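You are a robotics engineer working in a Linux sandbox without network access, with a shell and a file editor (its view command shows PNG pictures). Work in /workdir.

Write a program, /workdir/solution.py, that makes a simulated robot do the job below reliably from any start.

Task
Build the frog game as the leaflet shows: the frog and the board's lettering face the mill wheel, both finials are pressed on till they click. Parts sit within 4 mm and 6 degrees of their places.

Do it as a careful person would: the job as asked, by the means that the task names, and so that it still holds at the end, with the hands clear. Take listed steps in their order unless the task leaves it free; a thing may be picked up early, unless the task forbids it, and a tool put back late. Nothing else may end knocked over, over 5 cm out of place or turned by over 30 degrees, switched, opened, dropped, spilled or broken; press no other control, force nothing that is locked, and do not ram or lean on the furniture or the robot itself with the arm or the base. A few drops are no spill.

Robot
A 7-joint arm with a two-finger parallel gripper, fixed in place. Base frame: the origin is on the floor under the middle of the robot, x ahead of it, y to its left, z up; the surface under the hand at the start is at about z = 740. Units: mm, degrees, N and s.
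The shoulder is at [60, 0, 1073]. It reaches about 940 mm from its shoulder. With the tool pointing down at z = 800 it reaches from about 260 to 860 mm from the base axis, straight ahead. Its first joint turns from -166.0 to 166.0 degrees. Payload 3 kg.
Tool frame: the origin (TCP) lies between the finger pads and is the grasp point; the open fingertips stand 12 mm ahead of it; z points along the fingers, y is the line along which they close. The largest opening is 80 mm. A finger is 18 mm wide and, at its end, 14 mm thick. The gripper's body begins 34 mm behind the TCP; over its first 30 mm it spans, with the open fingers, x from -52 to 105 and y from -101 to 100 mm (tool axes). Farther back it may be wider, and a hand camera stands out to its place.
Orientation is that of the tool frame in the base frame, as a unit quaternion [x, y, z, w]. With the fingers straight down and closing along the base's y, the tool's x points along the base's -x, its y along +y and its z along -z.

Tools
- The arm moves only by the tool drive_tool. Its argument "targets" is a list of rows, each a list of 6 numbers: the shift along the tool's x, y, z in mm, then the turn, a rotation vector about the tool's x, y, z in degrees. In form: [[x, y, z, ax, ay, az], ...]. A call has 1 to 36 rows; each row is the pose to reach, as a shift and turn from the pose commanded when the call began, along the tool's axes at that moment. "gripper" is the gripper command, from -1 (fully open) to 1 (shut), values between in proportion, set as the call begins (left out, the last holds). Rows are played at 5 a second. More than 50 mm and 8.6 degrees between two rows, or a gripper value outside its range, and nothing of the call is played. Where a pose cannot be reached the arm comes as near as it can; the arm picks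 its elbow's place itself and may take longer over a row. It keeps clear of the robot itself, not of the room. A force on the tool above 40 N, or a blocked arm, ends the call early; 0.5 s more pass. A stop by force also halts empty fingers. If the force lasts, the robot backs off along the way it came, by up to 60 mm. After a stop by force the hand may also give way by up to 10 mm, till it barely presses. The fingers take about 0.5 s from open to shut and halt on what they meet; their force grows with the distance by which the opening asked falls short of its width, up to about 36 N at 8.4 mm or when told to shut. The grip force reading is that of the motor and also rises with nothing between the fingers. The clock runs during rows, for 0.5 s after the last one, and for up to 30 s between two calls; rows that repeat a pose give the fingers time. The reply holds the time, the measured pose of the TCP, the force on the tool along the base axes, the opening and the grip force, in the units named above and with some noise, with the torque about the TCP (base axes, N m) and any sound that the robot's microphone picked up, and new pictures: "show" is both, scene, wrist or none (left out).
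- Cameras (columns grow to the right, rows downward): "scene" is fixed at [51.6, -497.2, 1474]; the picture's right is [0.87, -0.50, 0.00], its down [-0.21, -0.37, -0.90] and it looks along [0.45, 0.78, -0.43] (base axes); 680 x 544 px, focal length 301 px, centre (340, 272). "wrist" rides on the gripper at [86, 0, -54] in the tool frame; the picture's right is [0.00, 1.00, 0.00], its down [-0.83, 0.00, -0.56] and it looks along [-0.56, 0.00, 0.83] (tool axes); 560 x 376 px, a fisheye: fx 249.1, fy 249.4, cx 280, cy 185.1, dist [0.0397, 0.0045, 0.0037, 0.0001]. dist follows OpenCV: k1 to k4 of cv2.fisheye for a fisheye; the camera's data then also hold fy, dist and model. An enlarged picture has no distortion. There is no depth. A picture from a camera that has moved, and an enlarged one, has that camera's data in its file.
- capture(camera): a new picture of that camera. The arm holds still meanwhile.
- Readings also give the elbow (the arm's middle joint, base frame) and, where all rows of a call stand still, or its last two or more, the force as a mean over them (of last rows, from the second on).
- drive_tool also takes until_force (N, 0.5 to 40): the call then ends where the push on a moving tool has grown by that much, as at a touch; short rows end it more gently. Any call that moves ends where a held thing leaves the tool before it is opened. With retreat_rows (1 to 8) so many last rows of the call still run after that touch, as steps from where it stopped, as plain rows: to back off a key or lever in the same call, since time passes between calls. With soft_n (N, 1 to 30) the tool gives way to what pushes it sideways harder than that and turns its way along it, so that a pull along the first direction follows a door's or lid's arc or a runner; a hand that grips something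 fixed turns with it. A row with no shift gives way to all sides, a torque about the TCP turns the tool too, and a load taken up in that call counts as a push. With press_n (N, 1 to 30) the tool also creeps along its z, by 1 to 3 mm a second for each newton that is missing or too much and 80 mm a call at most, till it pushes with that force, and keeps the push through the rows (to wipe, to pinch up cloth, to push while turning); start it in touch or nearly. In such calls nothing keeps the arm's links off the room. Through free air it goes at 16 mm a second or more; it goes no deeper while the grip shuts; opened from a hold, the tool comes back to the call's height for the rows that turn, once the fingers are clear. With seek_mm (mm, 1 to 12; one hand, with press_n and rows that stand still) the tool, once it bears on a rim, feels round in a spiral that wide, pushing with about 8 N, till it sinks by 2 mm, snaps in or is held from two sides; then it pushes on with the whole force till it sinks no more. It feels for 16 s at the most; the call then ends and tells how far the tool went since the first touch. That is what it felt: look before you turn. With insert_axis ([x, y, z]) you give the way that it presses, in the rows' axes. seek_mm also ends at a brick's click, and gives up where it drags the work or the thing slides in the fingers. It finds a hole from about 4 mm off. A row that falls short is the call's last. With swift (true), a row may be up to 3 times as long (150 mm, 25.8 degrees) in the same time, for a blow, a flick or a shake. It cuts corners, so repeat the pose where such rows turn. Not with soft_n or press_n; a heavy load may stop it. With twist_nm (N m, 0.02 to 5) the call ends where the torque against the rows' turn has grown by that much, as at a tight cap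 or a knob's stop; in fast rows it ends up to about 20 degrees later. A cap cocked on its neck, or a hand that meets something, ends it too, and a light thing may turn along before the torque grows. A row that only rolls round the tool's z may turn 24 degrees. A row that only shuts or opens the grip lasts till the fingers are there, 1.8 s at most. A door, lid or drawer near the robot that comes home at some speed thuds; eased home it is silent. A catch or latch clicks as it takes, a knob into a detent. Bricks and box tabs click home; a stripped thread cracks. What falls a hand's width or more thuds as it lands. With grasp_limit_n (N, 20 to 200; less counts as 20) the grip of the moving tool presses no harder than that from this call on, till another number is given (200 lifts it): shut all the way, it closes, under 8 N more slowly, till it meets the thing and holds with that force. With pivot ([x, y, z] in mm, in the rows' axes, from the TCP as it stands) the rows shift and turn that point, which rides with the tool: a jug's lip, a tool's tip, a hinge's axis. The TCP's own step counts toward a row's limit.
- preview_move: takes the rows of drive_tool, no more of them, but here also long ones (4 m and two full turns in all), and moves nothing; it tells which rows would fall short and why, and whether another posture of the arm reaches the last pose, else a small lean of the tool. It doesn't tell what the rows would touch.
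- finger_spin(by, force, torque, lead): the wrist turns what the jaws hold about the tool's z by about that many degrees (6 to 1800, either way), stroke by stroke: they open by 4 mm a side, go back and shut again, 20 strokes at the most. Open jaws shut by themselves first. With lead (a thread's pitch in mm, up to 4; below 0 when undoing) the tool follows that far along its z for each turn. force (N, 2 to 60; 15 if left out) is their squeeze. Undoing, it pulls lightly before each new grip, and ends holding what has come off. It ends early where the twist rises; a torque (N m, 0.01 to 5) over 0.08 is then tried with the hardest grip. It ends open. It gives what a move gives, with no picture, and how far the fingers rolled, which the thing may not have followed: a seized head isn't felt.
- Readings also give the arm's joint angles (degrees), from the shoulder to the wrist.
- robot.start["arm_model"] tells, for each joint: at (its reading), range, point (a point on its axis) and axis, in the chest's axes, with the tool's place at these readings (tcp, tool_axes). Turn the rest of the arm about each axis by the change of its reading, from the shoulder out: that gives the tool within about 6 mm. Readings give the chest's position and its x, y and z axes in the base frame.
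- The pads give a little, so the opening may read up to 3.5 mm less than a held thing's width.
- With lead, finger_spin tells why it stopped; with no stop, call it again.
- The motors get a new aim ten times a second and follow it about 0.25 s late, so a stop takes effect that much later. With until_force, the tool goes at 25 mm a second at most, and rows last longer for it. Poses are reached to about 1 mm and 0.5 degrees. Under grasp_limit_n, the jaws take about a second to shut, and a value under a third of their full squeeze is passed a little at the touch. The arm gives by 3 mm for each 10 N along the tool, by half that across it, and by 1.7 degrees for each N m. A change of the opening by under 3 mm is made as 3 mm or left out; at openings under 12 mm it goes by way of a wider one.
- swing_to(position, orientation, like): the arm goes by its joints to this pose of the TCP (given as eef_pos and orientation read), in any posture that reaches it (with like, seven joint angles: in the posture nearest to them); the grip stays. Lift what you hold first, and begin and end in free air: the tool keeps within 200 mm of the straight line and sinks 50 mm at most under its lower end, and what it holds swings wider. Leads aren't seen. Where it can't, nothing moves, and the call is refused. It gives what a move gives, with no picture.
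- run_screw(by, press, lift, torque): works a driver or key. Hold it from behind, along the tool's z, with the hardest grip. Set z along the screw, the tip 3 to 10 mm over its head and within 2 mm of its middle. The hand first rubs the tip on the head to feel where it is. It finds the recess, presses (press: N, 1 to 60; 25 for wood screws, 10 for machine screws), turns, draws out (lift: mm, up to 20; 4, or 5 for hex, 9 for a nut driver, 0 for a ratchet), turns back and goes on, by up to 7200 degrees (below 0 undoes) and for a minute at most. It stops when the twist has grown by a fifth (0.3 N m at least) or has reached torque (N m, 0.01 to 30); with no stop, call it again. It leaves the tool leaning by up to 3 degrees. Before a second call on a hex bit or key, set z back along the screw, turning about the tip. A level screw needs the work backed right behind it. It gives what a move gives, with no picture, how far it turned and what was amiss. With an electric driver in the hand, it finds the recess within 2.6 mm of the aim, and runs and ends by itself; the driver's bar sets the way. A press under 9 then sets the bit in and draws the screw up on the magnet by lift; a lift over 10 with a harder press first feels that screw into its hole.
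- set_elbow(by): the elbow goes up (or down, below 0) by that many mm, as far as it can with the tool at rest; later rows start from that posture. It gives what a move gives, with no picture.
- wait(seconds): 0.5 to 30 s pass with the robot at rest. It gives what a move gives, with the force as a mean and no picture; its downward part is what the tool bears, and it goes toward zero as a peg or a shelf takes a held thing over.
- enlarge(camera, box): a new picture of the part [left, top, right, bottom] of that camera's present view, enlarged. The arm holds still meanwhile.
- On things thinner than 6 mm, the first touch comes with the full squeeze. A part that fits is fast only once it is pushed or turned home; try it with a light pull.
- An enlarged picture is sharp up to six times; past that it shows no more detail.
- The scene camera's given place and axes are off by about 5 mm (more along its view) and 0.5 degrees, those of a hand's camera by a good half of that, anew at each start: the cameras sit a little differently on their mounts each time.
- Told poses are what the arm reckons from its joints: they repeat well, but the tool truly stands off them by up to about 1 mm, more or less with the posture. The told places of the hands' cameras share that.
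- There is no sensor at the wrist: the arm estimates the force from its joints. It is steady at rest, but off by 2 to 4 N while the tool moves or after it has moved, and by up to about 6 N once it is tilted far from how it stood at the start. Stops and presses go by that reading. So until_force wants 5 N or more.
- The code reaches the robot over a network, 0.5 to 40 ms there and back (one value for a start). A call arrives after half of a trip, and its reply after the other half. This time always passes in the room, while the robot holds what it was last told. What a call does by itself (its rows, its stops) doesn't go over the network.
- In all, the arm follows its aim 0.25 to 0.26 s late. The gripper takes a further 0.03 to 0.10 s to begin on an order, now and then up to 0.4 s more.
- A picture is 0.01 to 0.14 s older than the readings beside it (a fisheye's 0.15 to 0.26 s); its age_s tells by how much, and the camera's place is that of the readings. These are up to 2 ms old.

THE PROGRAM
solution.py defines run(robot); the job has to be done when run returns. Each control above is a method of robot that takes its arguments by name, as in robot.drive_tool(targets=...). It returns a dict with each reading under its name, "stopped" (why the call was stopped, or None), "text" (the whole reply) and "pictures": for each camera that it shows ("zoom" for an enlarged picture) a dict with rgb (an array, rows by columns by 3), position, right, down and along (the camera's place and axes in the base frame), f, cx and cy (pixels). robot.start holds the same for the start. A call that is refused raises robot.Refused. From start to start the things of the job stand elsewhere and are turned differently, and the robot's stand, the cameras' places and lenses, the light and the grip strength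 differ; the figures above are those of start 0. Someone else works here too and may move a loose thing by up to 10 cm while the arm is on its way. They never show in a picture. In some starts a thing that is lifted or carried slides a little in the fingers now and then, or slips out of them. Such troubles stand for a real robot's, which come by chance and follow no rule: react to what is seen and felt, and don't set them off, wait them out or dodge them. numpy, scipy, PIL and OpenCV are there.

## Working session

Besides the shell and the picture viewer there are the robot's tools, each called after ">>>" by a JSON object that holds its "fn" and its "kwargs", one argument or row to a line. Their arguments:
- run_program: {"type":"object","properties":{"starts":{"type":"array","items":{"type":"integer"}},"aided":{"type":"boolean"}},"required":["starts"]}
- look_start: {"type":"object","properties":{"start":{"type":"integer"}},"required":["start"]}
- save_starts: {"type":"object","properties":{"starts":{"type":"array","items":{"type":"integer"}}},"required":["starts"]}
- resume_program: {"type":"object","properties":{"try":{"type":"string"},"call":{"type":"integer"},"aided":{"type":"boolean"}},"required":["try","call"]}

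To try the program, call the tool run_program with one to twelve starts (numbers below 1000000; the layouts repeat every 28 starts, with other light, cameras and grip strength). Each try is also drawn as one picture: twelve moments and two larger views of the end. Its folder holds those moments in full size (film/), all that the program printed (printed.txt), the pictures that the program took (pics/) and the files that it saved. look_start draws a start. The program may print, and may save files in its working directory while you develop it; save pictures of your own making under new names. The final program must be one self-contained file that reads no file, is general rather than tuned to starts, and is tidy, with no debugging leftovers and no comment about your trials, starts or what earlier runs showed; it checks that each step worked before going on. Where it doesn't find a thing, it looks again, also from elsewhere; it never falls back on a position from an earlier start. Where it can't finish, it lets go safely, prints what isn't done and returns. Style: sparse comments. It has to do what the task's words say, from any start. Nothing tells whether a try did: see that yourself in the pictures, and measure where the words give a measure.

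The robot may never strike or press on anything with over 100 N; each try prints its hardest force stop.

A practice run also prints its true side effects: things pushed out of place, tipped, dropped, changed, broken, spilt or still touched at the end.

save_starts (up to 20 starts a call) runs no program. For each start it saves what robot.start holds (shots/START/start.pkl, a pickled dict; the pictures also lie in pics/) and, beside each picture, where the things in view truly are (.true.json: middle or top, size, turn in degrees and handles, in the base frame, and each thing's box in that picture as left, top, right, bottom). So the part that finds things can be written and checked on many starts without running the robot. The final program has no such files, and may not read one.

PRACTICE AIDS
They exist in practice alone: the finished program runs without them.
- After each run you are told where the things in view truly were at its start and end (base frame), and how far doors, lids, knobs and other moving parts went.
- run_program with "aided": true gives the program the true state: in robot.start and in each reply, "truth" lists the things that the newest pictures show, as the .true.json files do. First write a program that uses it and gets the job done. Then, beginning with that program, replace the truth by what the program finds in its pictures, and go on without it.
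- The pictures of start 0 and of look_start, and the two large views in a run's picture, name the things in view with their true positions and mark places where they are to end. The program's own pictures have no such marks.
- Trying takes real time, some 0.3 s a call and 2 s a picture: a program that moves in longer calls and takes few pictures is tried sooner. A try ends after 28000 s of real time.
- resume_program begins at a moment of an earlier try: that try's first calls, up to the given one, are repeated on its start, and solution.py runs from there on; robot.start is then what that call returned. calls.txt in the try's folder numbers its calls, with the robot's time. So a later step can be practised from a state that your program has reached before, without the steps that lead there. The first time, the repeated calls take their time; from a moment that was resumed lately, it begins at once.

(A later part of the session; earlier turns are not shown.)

```bash
cd /workdir && ls && ls src dev runs && cat src/a_geometry.py src/b_parts.py
```

```text
dev
mont.py
pics
runs
shots
solution.py
src
start0
v
dev:
base0.py
colours.py
fix7.npy
m_more.py
m_parts.py
m_table.py
shape.py
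tri.py
vm.py

runs:
003_start26
004_start7
005_start7
006_start7
007_start7
008_start0
008_start1
008_start13
008_start14
008_start19
008_start2
008_start21
008_start25
008_start26
008_start3
008_start4
008_start5

src:
a_geometry.py
b_parts.py
c_vision.py
d_kinematics.py
"""Builds the frog game. Lengths are in mm, angles in degrees, poses are 4x4 matrices."""
import itertools
from dataclasses import dataclass

import cv2
import numpy as np
from numpy.linalg import inv, norm
from scipy.spatial import ConvexHull
from scipy.spatial.transform import Rotation

# ---------------------------------------------------------------- geometry

EX, EY, EZ = np.eye(3)


def shift(x=0.0, y=0.0, z=0.0):
    T = np.eye(4)
    T[:3, 3] = x, y, z
    return T


def twist(v):
    T = shift(*v[:3])
    T[:3, :3] = cv2.Rodrigues(np.radians(np.array(v[3:], float)))[0]
    return T


def untwist(T):
    return np.r_[T[:3, 3], Rotation.from_matrix(T[:3, :3]).as_rotvec(degrees=True)]


def rx(a):
    return twist([0, 0, 0, a, 0, 0])


def ry(a):
    return twist([0, 0, 0, 0, a, 0])


def rz(a):
    return twist([0, 0, 0, 0, 0, a])


def frame(origin, axes):
    T = shift(*origin)
    T[:3, :3] = axes
    return T


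def apply(T, points):
    return np.asarray(points, float) @ T[:3, :3].T + T[:3, 3]


def unit(v):
    return v / np.maximum(norm(v, axis=-1, keepdims=True), 1e-9)


def heading(v):
    return np.degrees(np.arctan2(v[1], v[0]))


def angle(a, b):
    return np.degrees(np.arccos(np.clip(unit(a) @ unit(b), -1, 1)))


def apart(A, B):
    v = untwist(inv(A) @ B)
    return norm(v[:3]), norm(v[3:])


def raised(T, height):
    return shift(z=height) @ T


def circle(radius, n=24):
    a = np.arange(n) * 2 * np.pi / n
    return radius * np.c_[np.cos(a), np.sin(a), np.zeros(n)]


def along(a, b, spacing):
    n = max(1, int(round(norm(b - a) / spacing)))
    return a + np.outer((np.arange(n) + 0.5) / n, b - a)


class Solid:
    """A convex piece. One without a colour only hides and blocks other things."""

    def __init__(self, points, colour=None):
        hull = ConvexHull(np.asarray(points, float))
        self.colour = colour
        self.corners = hull.points[hull.vertices]
        self.triangles = hull.points[hull.simplices]
        self.planes = hull.equations[np.unique(hull.equations.round(4), axis=0, return_index=True)[1]]
        self.edges = []
        normals = hull.equations[:, :3]
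        for i, neighbours in enumerate(hull.neighbors if colour else []):
            for k, j in enumerate(neighbours):
                if j > i and normals[i] @ normals[j] < 0.99999:
                    a, b = hull.points[np.delete(hull.simplices[i], k)]
                    self.edges.append((a, b, normals[i], normals[j], normals[i] + normals[j], colour))


def box(xs, ys, zs, colour=None):
    return Solid(list(itertools.product(xs, ys, zs)), colour)


def lathe(profile, colour=None, T=np.eye(4), n=20):
    return Solid(apply(T, np.vstack([circle(r, n) + z * EZ for r, z in profile])), colour)


def prism(outline, axis, limits, colour=None):
    return Solid([np.insert(np.array(p, float), axis, v) for p in outline for v in limits], colour)


def ellipsoid(centre, radii, colour=None, pitch=0.0):
    a = np.radians(np.arange(0, 181, 30))
    T = shift(*centre) @ rx(pitch) @ np.diag([*radii, 1.0])
    return lathe(list(zip(np.sin(a), np.cos(a))), colour, T, 14)


def rim(loop, normal, colour):
    """Edges of a hole or a printed mark in a face of the given colour."""
    loop = np.asarray(loop, float)
    middle = loop.mean(0)
    return [(a, b, normal, normal, middle - (a + b) / 2, colour) for a, b in zip(loop, np.roll(loop, 1, 0))]


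class Model:
    """A rigid thing made of convex pieces, with sample points along its edges."""

    def __init__(self, solids, rims=(), spacing=3.0):
        self.solids = solids
        self.corners = np.vstack([s.corners for s in solids])
        self.low, self.high = self.corners.min(0), self.corners.max(0)
        self.middle = (self.low + self.high) / 2
        self.radius = norm(self.corners - self.middle, axis=1).max()
        self.hull = self.corners[ConvexHull(self.corners).vertices]
        rows = [(p, unit(b - a), n1, n2, unit(out), colour)
                for a, b, n1, n2, out, colour in [e for s in solids for e in s.edges] + list(rims)
                for p in along(a, b, spacing)]
        if rows:
            self.points, self.tangents, self.left, self.right, self.outward, self.colours = map(np.array, zip(*rows))
            bend = np.sum(self.left * self.right, axis=1)
            self.flat, self.sharp = bend > 0.99999, bend < 0.75

    def hides(self, eye, points):
        """Which of the segments from the eye to the points pass through the thing."""
        rays = points - eye
        t = np.clip(rays @ (self.middle - eye) / np.sum(rays * rays, axis=1), 0, 1)
        near = np.flatnonzero(norm(eye + t[:, None] * rays - self.middle, axis=1) < self.radius)
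        hidden = np.zeros(len(points), bool)
        for solid in self.solids if len(near) else []:
            rate = rays[near] @ solid.planes[:, :3].T + 1e-12
            t = -(solid.planes[:, :3] @ eye + solid.planes[:, 3]) / rate
            enter = np.where(rate < 0, t, 0).max(1)
            hidden[near] |= enter < np.where(rate > 0, t, 1).min(1).clip(None, 1)
        return hidden

    def clearance(self, points, limit):
        """A lower bound on the distance of the points from the thing, up to the limit."""
        points = points[np.all((points > self.low - limit) & (points < self.high + limit), axis=1)]
        for solid in self.solids if len(points) else []:
            limit = min(limit, (points @ solid.planes[:, :3].T + solid.planes[:, 3]).max(1).min())
        return limit

    def skin(self, spacing):
        """Points spread over the surface."""
        points = [self.hull]
        for a, b, c in np.vstack([s.triangles for s in self.solids]):
            n = int(2 * max(norm(a - b), norm(b - c), norm(c - a)) / spacing) + 1
            i, j = np.triu_indices(n + 1)
            points.append(a + np.outer(i / n, b - a) + np.outer(1 - j / n, c - a))
        points = np.vstack(points)
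        return points[np.unique(np.floor(points / spacing), axis=0, return_index=True)[1]]


# ---------------------------------------------------------------- the things

BENCH_Z = 740.0
DECK = 70.0
SIDES = (-1, 1)
BALL_HEIGHT = 21.5


def table_model():
    solids = [box((-150, 150), (-110, 110), (50, DECK), "green"), box((-149, 149), (-109, 109), (0, 50))]
    rims = rim(circle(21) + [0, -54, DECK], EZ, "green")
    for s in SIDES:
        solids += [
            box((s * 124, s * 127.7), (-92, 70), (DECK, DECK + 8.7), "wood"),
            box((s * 136.8, s * 140.5), (-92, 70), (DECK, DECK + 8.7), "wood"),
            box((s * 124, s * 140.5), (-92, -86.2), (DECK, DECK + 8.7), "wood"),
            box((s * 24.7, s * 28.65), (3.3, 75.1), (DECK, DECK + 5.7), "wood"),
            box((-28.65, 28.65), (39.2 + s * 31.75, 39.2 + s * 35.9), (DECK, DECK + 5.7), "wood"),
            box((s * 25, s * 30), (-64, -44), (DECK, DECK + 19), "grey"),
            box((s * 33.7, s * 35.7), (-64, -44), (DECK, DECK + 29.7), "grey"),
        ]
        rims += rim(circle(16) + [s * 80, -54, DECK], EZ, "green") + rim(circle(21) + [s * 80, 40, DECK], EZ, "green")
        rims += rim(apply(shift(s * 132.1, 92.1, DECK) @ rz(45), circle(10.25, 4)), EZ, "green")
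        for t in SIDES:
            prong = [(-54 + t * y, DECK + z) for y, z in ((3.4, 0), (10, 0), (10, 32), (7, 32), (3.4, 26))]
            solids.append(prism(prong, 0, (s * 25, s * 30), "grey"))
            rims += rim(circle(4.5, 16) + [s * 80 + t * 26, -54, DECK], EZ, "green")
    return Model(solids, rims, 4)


def frog_model():
    plate = [(s * (24 - inset), t * (31 - inset), z) for s in SIDES for t in SIDES
             for inset, z in ((2, 0), (0, 2), (0, 12))]
    solids = [
        Solid(plate, "grey"),
        ellipsoid((0, 8, 27.4), (20, 20, 17.7), "lime"),
        ellipsoid((0, -4, 38), (17, 16, 17), "lime"),
        ellipsoid((0, -14.5, 47.5), (18, 17.5, 5.1), "lime", 7),
        ellipsoid((0, -9.1, 63.4), (18, 17.7, 5.4), "lime", -37),
        ellipsoid((0, -8.8, 53), (13.2, 14.7, 5), "red"),
    ]
    for s in SIDES:
        leg = np.vstack([circle(4.5, 10) + [s * 15.1, -24.6, 12], circle(4.5, 10) + [s * 17.1, -12, 32]])
        solids += [ellipsoid((s * 10.1, -0.8, 67.8), (5.6, 5.6, 5.6), "lime"),
                   ellipsoid((s * 14, 15, 19.7), (10, 10.3, 10.4), "lime"), Solid(leg, "lime")]
    return Model(solids, spacing=2.5)


def wheel_model():
    return Model([box((-19, 19), (-18.9, 18.9), (-1.4, 1.4), "yellow"), box((-19, 19), (-1.4, 1.4), (-18.9, 18.9), "yellow"),
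                  lathe([(2.9, -32.3), (2.9, 32.3)], "steel", ry(90))], spacing=2)


def hoop_model():
    rings = [apply(shift(z=36) @ ry(-a) @ shift(26.7), circle(3.9, 14)) for a in range(0, 181, 30)]
    legs = [lathe([(2.5, 0), (3.9, 1.5), (3.9, 36)], "brass", shift(s * 26), 14) for s in SIDES]
    return Model(legs + [Solid(np.vstack(pair), "brass") for pair in zip(rings, rings[1:])], spacing=2)


def post_model():
    solids = [box((-6.9, 6.9), (-6.9, 6.9), (0, 16), "wood"), box((-6, 6), (-6, 6), (16, 113), "wood"),
              lathe([(4, 113), (4, 123), (3, 125)], "wood", n=16)]
    for s, t in itertools.product(SIDES, SIDES):
        solids.append(Solid([(s * x, t * y, z) for inner, z in ((4.4, 16), (4.4, 109), (5.8, 113))
                             for x in (inner, 11) for y in (inner, 11)], "wood"))
    return Model(solids, spacing=2)


def back_board_model():
    half = [(122, 0), (125.4, 5), (125.4, 91), (84, 103), (42, 113), (0, 118)]
    stripe = [(-95, -4, 40), (95, -4, 40), (95, -4, 48), (-95, -4, 48)]
    return Model([prism([(s * x, z) for s in SIDES for x, z in half], 1, (-4, 4), "green")], rim(stripe, -EY, "green"), 2)


def side_board_model():
    outline = [(82.5, 0), (85.5, 3), (85.5, 92), (55, 92), (-70, 44), (-85.5, 30), (-85.5, 3), (-82.5, 0)]
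    return Model([prism(outline, 0, (-4, 4), "red")], spacing=2)


def finial_model():
    a = np.radians(np.arange(15, 180, 15))
    ball = list(zip(13.4 * np.sin(a), BALL_HEIGHT + 13.2 * np.cos(a)))
    return Model([lathe([(13.9, 0), (13.9, 5.6)], "red", n=32), lathe([(9, 5.6), (9, 14)], "red"), lathe(ball, "red")],
                 rim(circle(4.9, 12), -EZ, "red"), 1.5)


def holder_model():
    return Model([box((-90, 90), (-55, 55), (0, 21.6), "brown")], spacing=4)


def rack_model():
    blocks = [box((x + s * 5, x + s * 13), (y - 10, y + 10), (8, 26)) for x in (-52, 0, 52) for s in SIDES for y in (-55, 55)]
    return Model([box((-70, 70), (-80, 80), (0, 8), "brown"), *blocks], spacing=4)


def leaflet_model():
    sheet = prism([(-95.5, 4), (48, 264), (49, 263), (-94.5, 3)], 0, (-210.5, 210.5), "paper")
    return Model([sheet, box((-210, 210), (-93, 96), (0, 3))], spacing=8)


def hand_model(gap):
    solids = [box((-24, 24), (-101, 101), (-36, -100))]
    for s in SIDES:
        for outline in (((0, 12), (14, 12), (14, -10), (0, -10)), ((8, -10), (15, -10), (28, -26), (28, -36), (12, -36))):
            solids.append(prism([(s * (gap / 2 + y), z) for y, z in outline], 0, (-9.5, 9.5)))
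    return Model(solids)
```

```bash
cd /workdir && cat src/c_vision.py src/d_kinematics.py
```

```text
# ---------------------------------------------------------------- seeing

# Bounds on log(red / green) and log(green / blue), after balancing on the bench's wood.
COLOURS = {
    "green": (-1.6, -0.12, -0.1, 0.75),
    "lime": (-1.0, -0.08, 0.6, 3.0),
    "red": (0.75, 3.0, -0.4, 0.8),
    "yellow": (0.05, 0.6, 1.0, 4.0),
    "brass": (0.05, 1.0, 0.9, 4.0),
    "wood": (0.2, 0.7, 0.35, 1.3),
    "brown": (0.5, 1.2, -0.1, 0.9),
    "grey": (-0.12, 0.3, -0.3, 0.4),
    "steel": (-0.12, 0.3, -0.3, 0.5),
    "paper": (-0.05, 0.17, -0.05, 0.28),
}


def chroma(rgb):
    logs = np.log(rgb + np.float32(4))
    return logs[..., 0] - logs[..., 1], logs[..., 1] - logs[..., 2]


def likeness(rgb, colour):
    a, b = chroma(rgb)
    a0, a1, b0, b1 = COLOURS[colour]
    inside = np.minimum(np.minimum(a - a0, a1 - a), 0.6 * np.minimum(b - b0, b1 - b))
    return np.clip(0.5 + inside / 0.16, 0, 1)


def camera_pose(picture):
    axes = np.array([picture["right"], picture["down"], picture["along"]]).T
    return frame(picture["position"], Rotation.from_matrix(axes).as_matrix())


def to_pixels(lens, points):
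    """Projects points given in the camera's frame."""
    xy, z = points[..., :2], points[..., 2:]
    if lens.get("model") == "fisheye":
        theta = np.minimum(np.arctan2(norm(xy, axis=-1, keepdims=True), z), 1.6)
        flat = unit(xy) * theta * np.polyval([*lens["dist"][::-1], 1], theta ** 2)
    else:
        flat = xy / np.maximum(z, 1.0)
    return flat * [lens["f"], lens.get("fy", lens["f"])] + [lens["cx"] - 0.5, lens["cy"] - 0.5]


def sample(image, pixels):
    grid = pixels.astype(np.float32)
    return cv2.remap(image, grid[..., 0], grid[..., 1], cv2.INTER_LINEAR, borderMode=cv2.BORDER_REPLICATE)


class Camera:
    """What is learnt about a camera: the error of its mount, and its colour balance."""

    def __init__(self):
        self.error = np.eye(4)
        self.gains = np.ones(3, np.float32)


class View:
    def __init__(self, picture, camera, screens=()):
        self.lens, self.camera, self.screens = picture, camera, list(screens)
        self.told = camera_pose(picture)
        self.size = np.array(picture["rgb"].shape[1::-1])
        self.rgb = cv2.GaussianBlur(picture["rgb"].astype(np.float32), (0, 0), 0.7) * camera.gains

    @property
    def pose(self):
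        return self.told @ self.camera.error

    def project(self, points):
        return to_pixels(self.lens, apply(inv(self.pose), points))

    def shows(self, points, screens=(), border=4):
        pixels = self.project(points)
        seen = np.all((pixels > border) & (pixels < self.size - 1 - border), axis=1)
        for model, T in [*self.screens, *screens]:
            seen[seen] = ~model.hides(apply(inv(T), self.pose[:3, 3]), apply(inv(T), points[seen]))
        return seen


def visible_edges(model, T, view, screens=()):
    """Indices of the edge samples in sight, and which of them bound a colour."""
    eye = apply(inv(T), view.pose[:3, 3])
    sight = unit(eye - model.points)
    left, right = np.sum(model.left * sight, axis=1), np.sum(model.right * sight, axis=1)
    front = np.minimum(left, right) > 0.12
    outline = (left * right < 0) | (front & model.flat)
    index = np.flatnonzero((outline | front & model.sharp) & (abs(np.sum(model.tangents * sight, axis=1)) < 0.95))
    probes = model.points[index] + 0.15 * model.outward[index] + 0.6 * sight[index]
    index = index[view.shows(apply(T, probes), [(model, T), *screens])]
    return index, outline[index]


def edge_frames(model, T, view, index):
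    """Pixels, tangents, outward normals and pixels per mm of edge samples."""
    points = model.points[index]
    pixels, ahead, outside = (view.project(apply(T, points + 0.1 * step))
                              for step in (0, model.tangents[index], model.outward[index]))
    tangents = unit(ahead - pixels)
    normals = tangents[:, ::-1] * [1, -1]
    normals *= np.where(np.sum(normals * (outside - pixels), axis=1) < 0, -1, 1)[:, None]
    return pixels, tangents, normals, view.lens["f"] / apply(inv(view.pose) @ T, points)[:, 2]


@dataclass
class Matches:
    view: View
    points: np.ndarray
    normals: np.ndarray
    pixels: np.ndarray
    weights: np.ndarray
    outline: np.ndarray
    coloured: np.ndarray
    scale: np.ndarray

    def misfit(self, camera_from_thing):
        pixels = to_pixels(self.view.lens, apply(camera_from_thing, self.points))
        return np.sum((pixels - self.pixels) * self.normals, axis=1) / self.scale


def match_edges(model, T, view, screens, reach):
    """Looks for the picture's edge within reach of each visible edge sample."""
    index, outline = visible_edges(model, T, view, screens)
    if len(index) < 5:
        return None
    pixels, tangents, normals, scale = edge_frames(model, T, view, index)
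    span = np.maximum(reach * scale, 1.5)[:, None]
    n = int(min(np.median(span), 60)) + 5
    steps = np.arange(-n, n + 1.0)
    line = pixels[:, None] + steps[:, None] * normals[:, None]
    strip = sum(sample(view.rgb, line + k * tangents[:, None]) for k in (-1.5, 0, 1.5)) / 3
    slope = norm(np.gradient(strip, axis=1), axis=2)
    own = np.zeros(slope.shape)
    for colour in set(model.colours[index]):
        rows = model.colours[index] == colour
        own[rows] = likeness(strip[rows], colour)
    inner, outer = np.roll(own, 3, axis=1), np.roll(own, -3, axis=1)
    contrast = slope / (slope + 2 + 0.03 * strip.mean(2))
    peaks = (slope >= np.roll(slope, 1, axis=1)) & (slope > np.roll(slope, -1, axis=1)) & (contrast > 0.25)
    merit = contrast * np.where(outline[:, None], 0.15 + inner * (0.85 - 0.55 * outer), 0.1 + 0.2 * inner)
    score = merit * peaks * np.exp(-(steps / span) ** 2) * (abs(steps) < np.minimum(n - 2, 1.5 * span))
    rows, best = np.arange(len(index)), score.argmax(1).clip(1, 2 * n - 1)
    before, at, after = (slope[rows, best + k] for k in (-1, 0, 1))
    offset = steps[best] + np.clip(0.5 * (after - before) / np.maximum(2 * at - before - after, 1e-6), -0.5, 0.5)
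    weights = merit[rows, best] * (score[rows, best] > 0)
    return Matches(view, model.points[index], normals, pixels + offset[:, None] * normals, weights, outline,
                   inner[rows, best], scale)


def solve(misfit, x, sigma, weights, width, rounds=3):
    """Robust Gauss-Newton steps with a Gaussian prior about zero."""
    for _ in range(rounds):
        r = misfit(x)
        J = np.array([misfit(x + d) - r for d in 1e-3 * np.eye(len(x))]).T / 1e-3
        w = weights / (1 + (r / width) ** 2) ** 2 / (2 * width) ** 2
        H = J.T @ (J * w[:, None]) + np.diag(sigma ** -2.0)
        x = x - np.linalg.solve(H, J.T @ (w * r) + x / sigma ** 2)
    return x


@dataclass
class Fit:
    pose: np.ndarray
    quality: float = 0.0
    count: int = 0


def fit(model, guess, views, sigma, screens=(), pivot=None, reaches=(5, 3, 1.5, 0.8, 0.6)):
    """Moves the model onto the edges in the views. Sigma is the prior, in the pivot's frame."""
    pivot = shift(*guess[:3, 3]) if pivot is None else pivot
    local, x = inv(pivot) @ guess, np.zeros(6)
    for reach in reaches:
        found = [m for v in views if (m := match_edges(model, pivot @ twist(x) @ local, v, screens, reach))]
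        if not found:
            return Fit(guess)
        cameras = [inv(m.view.pose) @ pivot for m in found]

        def misfit(x):
            return np.concatenate([m.misfit(C @ twist(x) @ local) for m, C in zip(found, cameras)])

        weights, outline, coloured, scale = (np.concatenate([getattr(m, name) for m in found])
                                             for name in ("weights", "outline", "coloured", "scale"))
        x = solve(misfit, x, np.array(sigma, float), weights, np.maximum(0.5 * reach, 0.7 / scale))
    good = (abs(misfit(x)) < np.maximum(0.6, 1.2 / scale)) & (weights > 0) & (coloured > 0.3)
    return Fit(pivot @ twist(x) @ local, good[outline].sum() / (outline.sum() + 3), int(outline.sum()))


def calibrate(camera, model, T, views, screens=()):
    """Finds the error of the camera's mount from views of one thing from several sides."""
    sigma = np.r_[3, 3, 3, 0.4, 0.4, 0.4, 20, 20, 0.7, 0.05, 0.05, 5, [0.15, 0.15, 0.15, 0.02, 0.02, 0.02] * len(views)]
    x = np.r_[untwist(camera.error), np.zeros(len(sigma) - 6)]
    found = []
    for view in views:
        own = fit(model, T, [view], (8, 8, 8, 1, 1, 2), screens, reaches=(8, 5, 3, 1.5, 0.8))
        found.append(match_edges(model, own.pose, view, screens, 0.8))

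    def misfit(x):
        return np.concatenate([m.misfit(inv(m.view.told @ twist(x[:6]) @ twist(wobble)) @ T @ twist(x[6:12]))
                               for m, wobble in zip(found, x[12:].reshape(-1, 6))])

    for width in (8, 2, 0.6, 0.3):
        weights = np.concatenate([m.weights for m in found]) * (width / 0.3) ** 2
        x = solve(misfit, x, sigma, weights, width, 2)
    camera.error = twist(x[:6])
    return T @ twist(x[6:12]), abs(x[12:] / sigma[12:]).max()


def grid(radius, step):
    ticks = np.arange(-(radius // step), radius // step + 1) * step
    return np.array([(x, y, 0.0) for x in ticks for y in ticks if np.hypot(x, y) <= radius])


def rank(model, poses, offsets, views, screens, step):
    """Slides each pose over the offsets to where its outline best bounds its colours; best first."""
    ranked = []
    for T in poses:
        total, count = np.zeros(len(offsets)), 12
        for view in views:
            index, outline = visible_edges(model, T, view, screens)
            index = index[outline][::1 + outline.sum() // 130]
            if len(index) < 5:
                continue
            _, _, normals, scale = edge_frames(model, T, view, index)
            pixels = view.project(apply(T, model.points[index]) + offsets[:, None])
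            across = normals * np.maximum(1.5, 0.6 * step * scale)[:, None]
            inner, outer = sample(view.rgb, pixels - across), sample(view.rgb, pixels + across)
            change = norm(inner - outer, axis=2)
            merit = change / (change + 8 + 0.15 * inner.mean(2))
            for colour in set(model.colours[index]):
                k = model.colours[index] == colour
                merit[:, k] *= (0.1 + likeness(inner[:, k], colour)) * (1 - 0.6 * likeness(outer[:, k], colour))
            total, count = total + merit.sum(1), count + len(index)
        ranked.append((total.max() / count, shift(*offsets[total.argmax()]) @ T))
    return sorted(ranked, key=lambda item: -item[0])


def blobs(view, colour, height, size, centre, radius, count, screens=()):
    """Places on a level plane where the view shows a patch of the colour about that wide."""
    step = max(3.0, size / 16)
    ticks = np.arange(-radius, radius, step)
    points = np.dstack([*np.meshgrid(centre[0] + ticks, centre[1] + ticks), np.full((len(ticks),) * 2, height)])
    pixels = view.project(points)
    own = likeness(sample(view.rgb, pixels), colour) * np.all((pixels > 0) & (pixels < view.size), axis=2)
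    own[own > 0] *= view.shows(points[own > 0], screens)
    n = int(size / step)
    response = cv2.blur(own, (n, n)) - cv2.blur(own, (3 * n, 3 * n))
    places = []
    while len(places) < count and response.max() > 0.06:
        places.append(points.reshape(-1, 3)[response.argmax()])
        response[norm(points - places[-1], axis=2) < size] = 0
    return places


# ---------------------------------------------------------------- the arm

DOWN = ry(180)


class Kinematics:
    def __init__(self, start):
        model = start["arm_model"]
        chest = frame(start["chest position"], np.array(start["chest axes"]).T)
        self.at = np.array(model["at"])
        self.limits = np.array(model["range"]).T
        self.points = apply(chest, model["point"])
        self.axes = unit(np.array(model["axis"]) @ chest[:3, :3].T)
        self.tool = chest @ frame(model["tcp"], Rotation.from_matrix(np.array(model["tool_axes"]).T).as_matrix())
        self.shoulder = self.points[0]

    def forward(self, q):
        """Tool poses, joint points and joint axes for rows of joint angles."""
        T = np.tile(np.eye(4), (len(q), 1, 1))
        points, axes = [], []
        for point, axis, turn in zip(self.points, self.axes, np.radians(q - self.at).T):
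            points.append(T[:, :3, :3] @ point + T[:, :3, 3])
            axes.append(T[:, :3, :3] @ axis)
            K, turn = np.cross(np.eye(3), axis), turn[:, None, None]
            step = np.tile(np.eye(4), (len(q), 1, 1))
            step[:, :3, :3] += np.sin(turn) * K + (1 - np.cos(turn)) * (K @ K)
            step[:, :3, 3] = point - step[:, :3, :3] @ point
            T = T @ step
        return T @ self.tool, np.stack(points, 1), np.stack(axes, 1)

    def inverse(self, goals, seeds=None):
        """Joint angles with the elbow up, and a cost that is infinite where a goal is out of reach."""
        goals = np.array(goals)
        low, high = self.limits[0] + 7, self.limits[1] - 7
        low[3], high[3] = 36, self.limits[1, 3] - 3
        if seeds is None:
            R = goals[:, :3, :3] @ DOWN[:3, :3]
            azimuth = heading([R[:, 0, 0] + R[:, 1, 1], R[:, 1, 0] - R[:, 0, 1]])
            q = np.tile([0.0, 25, 0, 110, 0, 45, 0], (len(goals), 1))
            q[:, 0] = heading((goals[:, :3, 3] - 200 * goals[:, :3, 2] - self.shoulder).T)
            centre = self.limits[:, 6].mean()
            q[:, 6] = (q[:, 0] - azimuth - centre + 180) % 360 - 180 + centre
        else:
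            q = np.broadcast_to(seeds, (len(goals), 7)).astype(float)
        freedom = np.array([1, 1, 0.05, 1, 1, 1, 1])
        for _ in range(30):
            q = np.clip(q, low, high)
            T, points, axes = self.forward(q)
            turn = Rotation.from_matrix(goals[:, :3, :3] @ T[:, :3, :3].transpose(0, 2, 1)).as_rotvec()
            error = np.c_[(goals[:, :3, 3] - T[:, :3, 3]) / 300, turn]
            missed = norm(error, axis=1)
            if missed.max() < 1e-3:
                break
            Jt = np.concatenate([np.cross(axes, T[:, None, :3, 3] - points) / 300, axes], axis=2)
            free = Jt * freedom[:, None]
            pull = np.linalg.solve(Jt.transpose(0, 2, 1) @ free + 1e-3 * np.eye(6), error[..., None])
            step = np.degrees(free @ pull)[..., 0]
            q = q + step / np.maximum(1, abs(step).max(1, keepdims=True) / 25)
        q = np.clip(q, low, high)
        cramped = np.maximum(0, 1 - np.minimum(q - low, high - q) / 20)
        return q, np.where(missed < 2e-3, np.sum(cramped ** 2, axis=1), np.inf)
```

```bash
cd /workdir && cat dev/base0.py dev/shape.py dev/colours.py dev/vm.py; cat solution.py | tail -80
```

```text
import numpy as np, cv2, pickle
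from scipy.spatial.transform import Rotation as Rot
def Rz(a): return Rot.from_euler('z',a,degrees=True).as_matrix()
def Ry(a): return Rot.from_euler('y',a,degrees=True).as_matrix()
def Rx(a): return Rot.from_euler('x',a,degrees=True).as_matrix()
def pose(p=(0,0,0),R=np.eye(3)):
    T=np.eye(4);T[:3,:3]=R;T[:3,3]=p;return T
inv=np.linalg.inv
DOWN=np.diag([-1.,1,-1])
class Arm:
    def __init__(s,robot):
        s.r=robot; s.take(robot.start); s.log=[]
        w=robot.start.get('pictures',{}).get('wrist') or robot.capture(camera='wrist')['pictures']['wrist']
        s.w=w
        s.mount=inv(s.T)@pose(w['position'],np.array([w['right'],w['down'],w['along']]).T)
    def take(s,r):
        s.last=r
        s.T=pose(r['eef_pos'],Rot.from_quat(r['orientation']).as_matrix()); return r
    def go(s,T,step=40,turn=8,hold=1,**kw):
        while True:
            D=inv(s.T)@T
            v=np.r_[D[:3,3],Rot.from_matrix(D[:3,:3]).as_rotvec(degrees=True)]
            n=int(max(np.linalg.norm(v[:3])/step,np.linalg.norm(v[3:])/turn))+1
            rows=[(v*min(k+1,n)/n).tolist() for k in range(min(n+hold,36))]
            r=s.take(s.r.drive_tool(targets=rows,**kw))
            if n<=36 or r['stopped']: break
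        E=inv(T)@s.T
        print('go',np.round(T[:3,3],1),'err',np.round(s.T[:3,3]-T[:3,3],1),np.round(Rot.from_matrix(E[:3,:3]).as_rotvec(degrees=True),2),'F',r['wrist_force'],'q',r['joint angles'],r['finger_gap'],r['stopped'])
        return r
    def zoom(s,c,rad,name=''):
        C=s.T@s.mount
        p=(inv(C)@np.r_[c,1])[:3]
        h=rad*np.linalg.norm(p)/p[2]**2
        x=p[:2]/p[2]+np.array([[-h,0],[h,0],[0,-h],[0,h]])
        r=np.linalg.norm(x,axis=1);th=np.arctan(r);k=s.w['dist']
        td=th*(1+k[0]*th**2+k[1]*th**4+k[2]*th**6+k[3]*th**8)
        u=x*(td/r)[:,None]*[s.w['f'],s.w['fy']]+[s.w['cx'],s.w['cy']]
        b=np.r_[np.maximum(u.min(0),0),np.minimum(u.max(0),[560,376])]
        z=s.r.enlarge(camera='wrist',box=[int(v) for v in b])['pictures']['zoom']
        s.log.append(dict(z,T=s.T.copy(),name=name,gap=s.last['finger_gap']))
        return z
    def view(s,c,az,el,d,rad,name='',off=-10):
        # camera looks toward azimuth az, el degrees off vertical
        R=Rz(az)@Ry(-(el-34.2-off))@DOWN
        dirn=Rz(az)@np.array([np.sin(np.radians(el)),0,-np.cos(np.radians(el))])
        p=np.array(c)-d*dirn-R@s.mount[:3,3]
        s.go(pose(p,R),hold=3)
        return s.zoom(c,rad,name)
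    def save(s): pickle.dump(s.log,open('views.pkl','wb'))
import sys,pickle
sys.path.insert(0,'/workdir/dev')
exec(open('/workdir/src/a_geometry.py').read());exec(open('/workdir/src/c_vision.py').read())
from vm import show
from scipy.spatial import cKDTree
np.set_printoptions(precision=2,suppress=True,linewidth=170)
def fingers(g):
    S=[box((-52,35),(-101,101),(-110,-34))]
    for s in (1,-1):
        S.append(Solid([(x,s*(g/2+y),z) for x in(-10.5,10.5) for y,z in((-1,13),(15,13),(-1,-12),(30,-36),(10,-36))]))
    return Model(S)
def mk(v,cam): return View(v,cam,[(fingers(v['gap']),v['T'])])
def overlay(view,items,screens=(),s=1):
    im=cv2.resize(view.lens['rgb'],None,fx=s,fy=s,interpolation=cv2.INTER_CUBIC).copy()
    for m,T in items:
        i,o=visible_edges(m,T,view,screens)
        for u,oo in zip(view.project(apply(T,m.points[i])),o):
            u=(u+.5)*s-.5
            cv2.circle(im,(int(u[0]*16),int(u[1]*16)),10,(0,255,255) if oo else (0,0,255),-1,cv2.LINE_AA,4)
    return im
def shapefit(build,p,free,groups,iters=(3,1.5,0.8,0.6),quiet=False):
    # groups: list of [T,views,sigma,screens]
    p=dict(p);X=[np.zeros(6) for g in groups]
    for reach in iters:
        m=build(p);obs=[]
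        for gi,(T,views,sg,sc) in enumerate(groups):
            for v in views:
                k=match_edges(m,T@twist(X[gi]),v,sc,reach)
                if k: obs.append((gi,k))
        def res(m,X):
            out=[]
            tree=cKDTree(np.c_[m.points,3*m.outward,3*abs(m.tangents)])
            for (gi,k),key in zip(obs,keys):
                j=tree.query(key)[1]
                P=m.points[j]+m.tangents[j]*np.sum((k.points-m.points[j])*m.tangents[j],1)[:,None]
                u=k.view.project(apply(groups[gi][0]@twist(X[gi]),P))
                out.append(np.sum((u-k.pixels)*k.normals,1)/k.scale)
            return np.concatenate(out)
        keys=[]
        for gi,k in obs:
            i,_=visible_edges(m,groups[gi][0]@twist(X[gi]),k.view,groups[gi][3])
            keys.append(np.c_[m.points[i],3*m.outward[i],3*abs(m.tangents[i])])
        r=res(m,X);J=[]
        for n in free:
            q=dict(p);q[n]+=.02;J.append((res(build(q),X)-r)/.02)
        for gi in range(len(groups)):
            for d in np.eye(6):
                Y=list(X);Y[gi]=X[gi]+d*.001;J.append((res(m,Y)-r)/.001)
        J=np.array(J).T;J[abs(J)>8]=0
        w0=np.concatenate([k.weights*np.minimum(k.scale/3,1) for _,k in obs])
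        sg=np.r_[[3.]*len(free),np.concatenate([g[2] for g in groups])];x0=np.r_[[0.]*len(free),np.concatenate(X)]
        d=np.zeros(len(sg))
        for _ in range(5):
            rr=r+J@d;w=w0/(1+(rr/(.4*reach))**2)**2/.5**2
            H=J.T@(J*w[:,None])+np.diag(sg**-2.)
            d=-np.linalg.solve(H,J.T@(w*r)+x0/sg**2)
        for n,dd in zip(free,d): p[n]+=dd
        X=[x+dd for x,dd in zip(X,d[len(free):].reshape(-1,6))]
    sd=np.sqrt(np.diag(inv(H)))
    print('med res',np.median(abs(rr[w0>0])).round(3),' '.join(f'{n}={p[n]:.2f}({s:.2f})' for n,s in zip(free,sd)))
    Ts=[g[0]@twist(x) for g,x in zip(groups,X)]
    if not quiet:
        for x in X: print('  dpose',x)
    return p,Ts
A=pickle.load(open('/workdir/runs/004_start7/views.pkl','rb'))
B=pickle.load(open('/workdir/runs/005_start7/views.pkl','rb'))
from shape import *
exec(open('/workdir/src/b_parts.py').read())
import glob
M={'game table':table_model(),'frog':frog_model(),'mill wheel':wheel_model(),'hoop':hoop_model(),'corner post':post_model(),'back board':back_board_model(),'side board':side_board_model(),'finial':finial_model(),'post holder':holder_model(),'board rack':rack_model()}
def tpose(t):
    T=shift(*t['centre'])@rz(t['yaw'])
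    if t['name']=='mill wheel': return T@rx(45)
    if t['name']=='finial': T=T@ry(90)
    return T@shift(z=-t['size'][2]/2)
if __name__=='__main__':
  for f in sorted(glob.glob('/workdir/runs/008_*/views.pkl')):
    L=pickle.load(open(f,'rb'));tr={(t['name'],tuple(t['centre'])):t for v in L for t in v.get('truth',[])}
    W=[(t['name'],M[t['name']],tpose(t)) for t in tr.values() if t['name'] in M and t['name']!='post holder']
    hs=[T for n,m,T in W if n=='hoop'];H=hs[0].copy();H[:3,3]=(hs[0][:3,3]+hs[1][:3,3])/2;W.append(('holder',M['post holder'],H@shift(0,30,-6)))
    out={}
    for v in L[:7]:
        if v.get('model'): continue
        V=mk(v,Camera())
        for n,m,T in W:
            sc=[(a,b) for _,a,b in W if b is not T]
            ft=fit(m,T,[V],(4,4,1,.3,.3,1),sc)
            i,o=visible_edges(m,ft.pose,V,sc);i=i[o]
            if len(i)<20: continue
            px,_,nr,s=edge_frames(m,ft.pose,V,i);c=sample(V.rgb,(px-3*nr)[None])[0]
            for col in set(m.colours[i]): out.setdefault(n[:4]+col[:3],[]).append(c[m.colours[i]==col])
            if n=='holder': out.setdefault('bench',[]).append(sample(V.rgb,(px+12*nr)[None])[0])
    s=f[23:25]
    for k in ['bench','gamegre','froglim','froggre','millyel','hoopbra','cornwoo','sidered','finired','holdbro']:
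        if k in out:
            a,b=chroma(np.vstack(out[k]));s+=' %s %d:%d,%d:%d'%(k[:1]+k[4:],*(100*np.r_[np.percentile(a,[15,85]),np.percentile(b,[15,85])]))
    print(s)
import sys,pickle,numpy as np,cv2
from PIL import Image
def show(ims,out,cols=3,gamma=0.75,labels=None):
    h=max(i.shape[0] for i in ims);w=max(i.shape[1] for i in ims)
    M=np.zeros((h*(-(-len(ims)//cols)),w*cols,3),np.uint8)
    for k,i in enumerate(ims):
        j=(255*(i/255.)**gamma).astype(np.uint8).copy()
        if j.ndim==2: j=np.dstack([j]*3)
        if labels is not None: cv2.putText(j,str(labels[k]),(4,16),0,.5,(255,255,0),1)
        M[k//cols*h:k//cols*h+i.shape[0],k%cols*w:k%cols*w+i.shape[1]]=j
    Image.fromarray(M).save(out,quality=92)
if __name__=='__main__':
    V=pickle.load(open(sys.argv[1]+'/views.pkl','rb'))
    idx=[int(a) for a in sys.argv[3:]]
    show([V[i]['rgb'] for i in idx],sys.argv[2],labels=idx,cols=3 if len(idx)!=4 else 2)
        return q, np.where(missed < 2e-3, np.sum(cramped ** 2, axis=1), np.inf)


import numpy as np, cv2, pickle
from scipy.spatial.transform import Rotation as Rot
def Rz(a): return Rot.from_euler('z',a,degrees=True).as_matrix()
def Ry(a): return Rot.from_euler('y',a,degrees=True).as_matrix()
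def Rx(a): return Rot.from_euler('x',a,degrees=True).as_matrix()
def pose(p=(0,0,0),R=np.eye(3)):
    T=np.eye(4);T[:3,:3]=R;T[:3,3]=p;return T
inv=np.linalg.inv
DOWN=np.diag([-1.,1,-1])
class Arm:
    def __init__(s,robot):
        s.r=robot; s.take(robot.start); s.log=[]
        w=robot.start.get('pictures',{}).get('wrist') or robot.capture(camera='wrist')['pictures']['wrist']
        s.w=w
        s.mount=inv(s.T)@pose(w['position'],np.array([w['right'],w['down'],w['along']]).T)
    def take(s,r):
        s.last=r
        s.T=pose(r['eef_pos'],Rot.from_quat(r['orientation']).as_matrix()); return r
    def go(s,T,step=40,turn=8,hold=1,**kw):
        while True:
            D=inv(s.T)@T
            v=np.r_[D[:3,3],Rot.from_matrix(D[:3,:3]).as_rotvec(degrees=True)]
            n=int(max(np.linalg.norm(v[:3])/step,np.linalg.norm(v[3:])/turn))+1
            rows=[(v*min(k+1,n)/n).tolist() for k in range(min(n+hold,36))]
            r=s.take(s.r.drive_tool(targets=rows,**kw))
            if n<=36 or r['stopped']: break
        E=inv(T)@s.T
        print('go',np.round(T[:3,3],1),'err',np.round(s.T[:3,3]-T[:3,3],1),np.round(Rot.from_matrix(E[:3,:3]).as_rotvec(degrees=True),2),'F',r['wrist_force'],'q',r['joint angles'],r['finger_gap'],r['stopped'])
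        return r
    def zoom(s,c,rad,name=''):
        C=s.T@s.mount
        p=(inv(C)@np.r_[c,1])[:3]
        h=rad*np.linalg.norm(p)/p[2]**2
        x=p[:2]/p[2]+np.array([[-h,0],[h,0],[0,-h],[0,h]])
        r=np.linalg.norm(x,axis=1);th=np.arctan(r);k=s.w['dist']
        td=th*(1+k[0]*th**2+k[1]*th**4+k[2]*th**6+k[3]*th**8)
        u=x*(td/r)[:,None]*[s.w['f'],s.w['fy']]+[s.w['cx'],s.w['cy']]
        b=np.r_[np.maximum(u.min(0),0),np.minimum(u.max(0),[560,376])]
        z=s.r.enlarge(camera='wrist',box=[int(v) for v in b])['pictures']['zoom']
        s.log.append(dict(z,T=s.T.copy(),name=name,gap=s.last['finger_gap']))
        return z
    def view(s,c,az,el,d,rad,name='',off=-10):
        # camera looks toward azimuth az, el degrees off vertical
        R=Rz(az)@Ry(-(el-34.2-off))@DOWN
        dirn=Rz(az)@np.array([np.sin(np.radians(el)),0,-np.cos(np.radians(el))])
        p=np.array(c)-d*dirn-R@s.mount[:3,3]
        s.go(pose(p,R),hold=3)
        return s.zoom(c,rad,name)
    def save(s): pickle.dump(s.log,open('views.pkl','wb'))
DOWN=ry(180)
def run(robot):
    a=Arm(robot);K=Kinematics(robot.start)
    def swing(T):
        q,c=K.inverse([T]);
        if not np.isfinite(c[0]): print('unreach');return
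        a.take(robot.swing_to(position=T[:3,3].tolist(),orientation=Rot.from_matrix(T[:3,:3]).as_quat().tolist(),like=q[0].tolist()))
        a.take(robot.wait(seconds=.5))
        print(np.round(np.array(a.last['joint angles'])-q[0],1),np.round(apart(K.forward(np.array([a.last['joint angles']]))[0][0],a.T),2))
    def look(c,az,el,d,tilt):
        R=rz(az)@ry(-tilt)@DOWN
        swing(shift(*(c-d*apply(rz(az)@ry(-el),-EZ)))@R@shift(*-a.mount[:3,3]))
    def cap(n):
        r=robot.capture(camera='wrist');a.log.append(dict(r['pictures']['wrist'],T=a.T.copy(),name=n,gap=80,truth=r['truth']))
    b=heading(a.T[:3,3]-K.shoulder)
    look(apply(shift(60)@rz(b),[620,0,740]),b,15,520,-25);cap('first')
    tr=robot.start['truth']+a.log[0]['truth']
    tb=np.array([t for t in tr if t['name']=='game table'][0]['centre'])+[0,0,19]
    b=heading(tb-K.shoulder)
    look(tb,b,15,440,-22);cap('over');a.zoom(tb,200,'table')
    for k in(-30,25):
        c=apply(shift(60)@rz(b+k),[620 if k<0 else 700,0,760]);look(c,b+k,15,460,-22);cap('side');a.zoom(c,270,'sidez')
    if robot.start['eef_pos'][0]==437.9:
        for az in(0,45,90,135):
            swing(shift(450,-150,1150)@rz(az)@DOWN)
            s=robot.start['pictures']['scene'];u=to_pixels(s,apply(inv(camera_pose(s)),[450,-150,1250]))
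            a.log.append(dict(robot.enlarge(camera='scene',box=[int(v) for v in np.r_[u-[110,88],u+[110,88]].clip(0)])['pictures']['zoom'],T=a.T.copy(),name='hand',gap=80))
    a.save()
```

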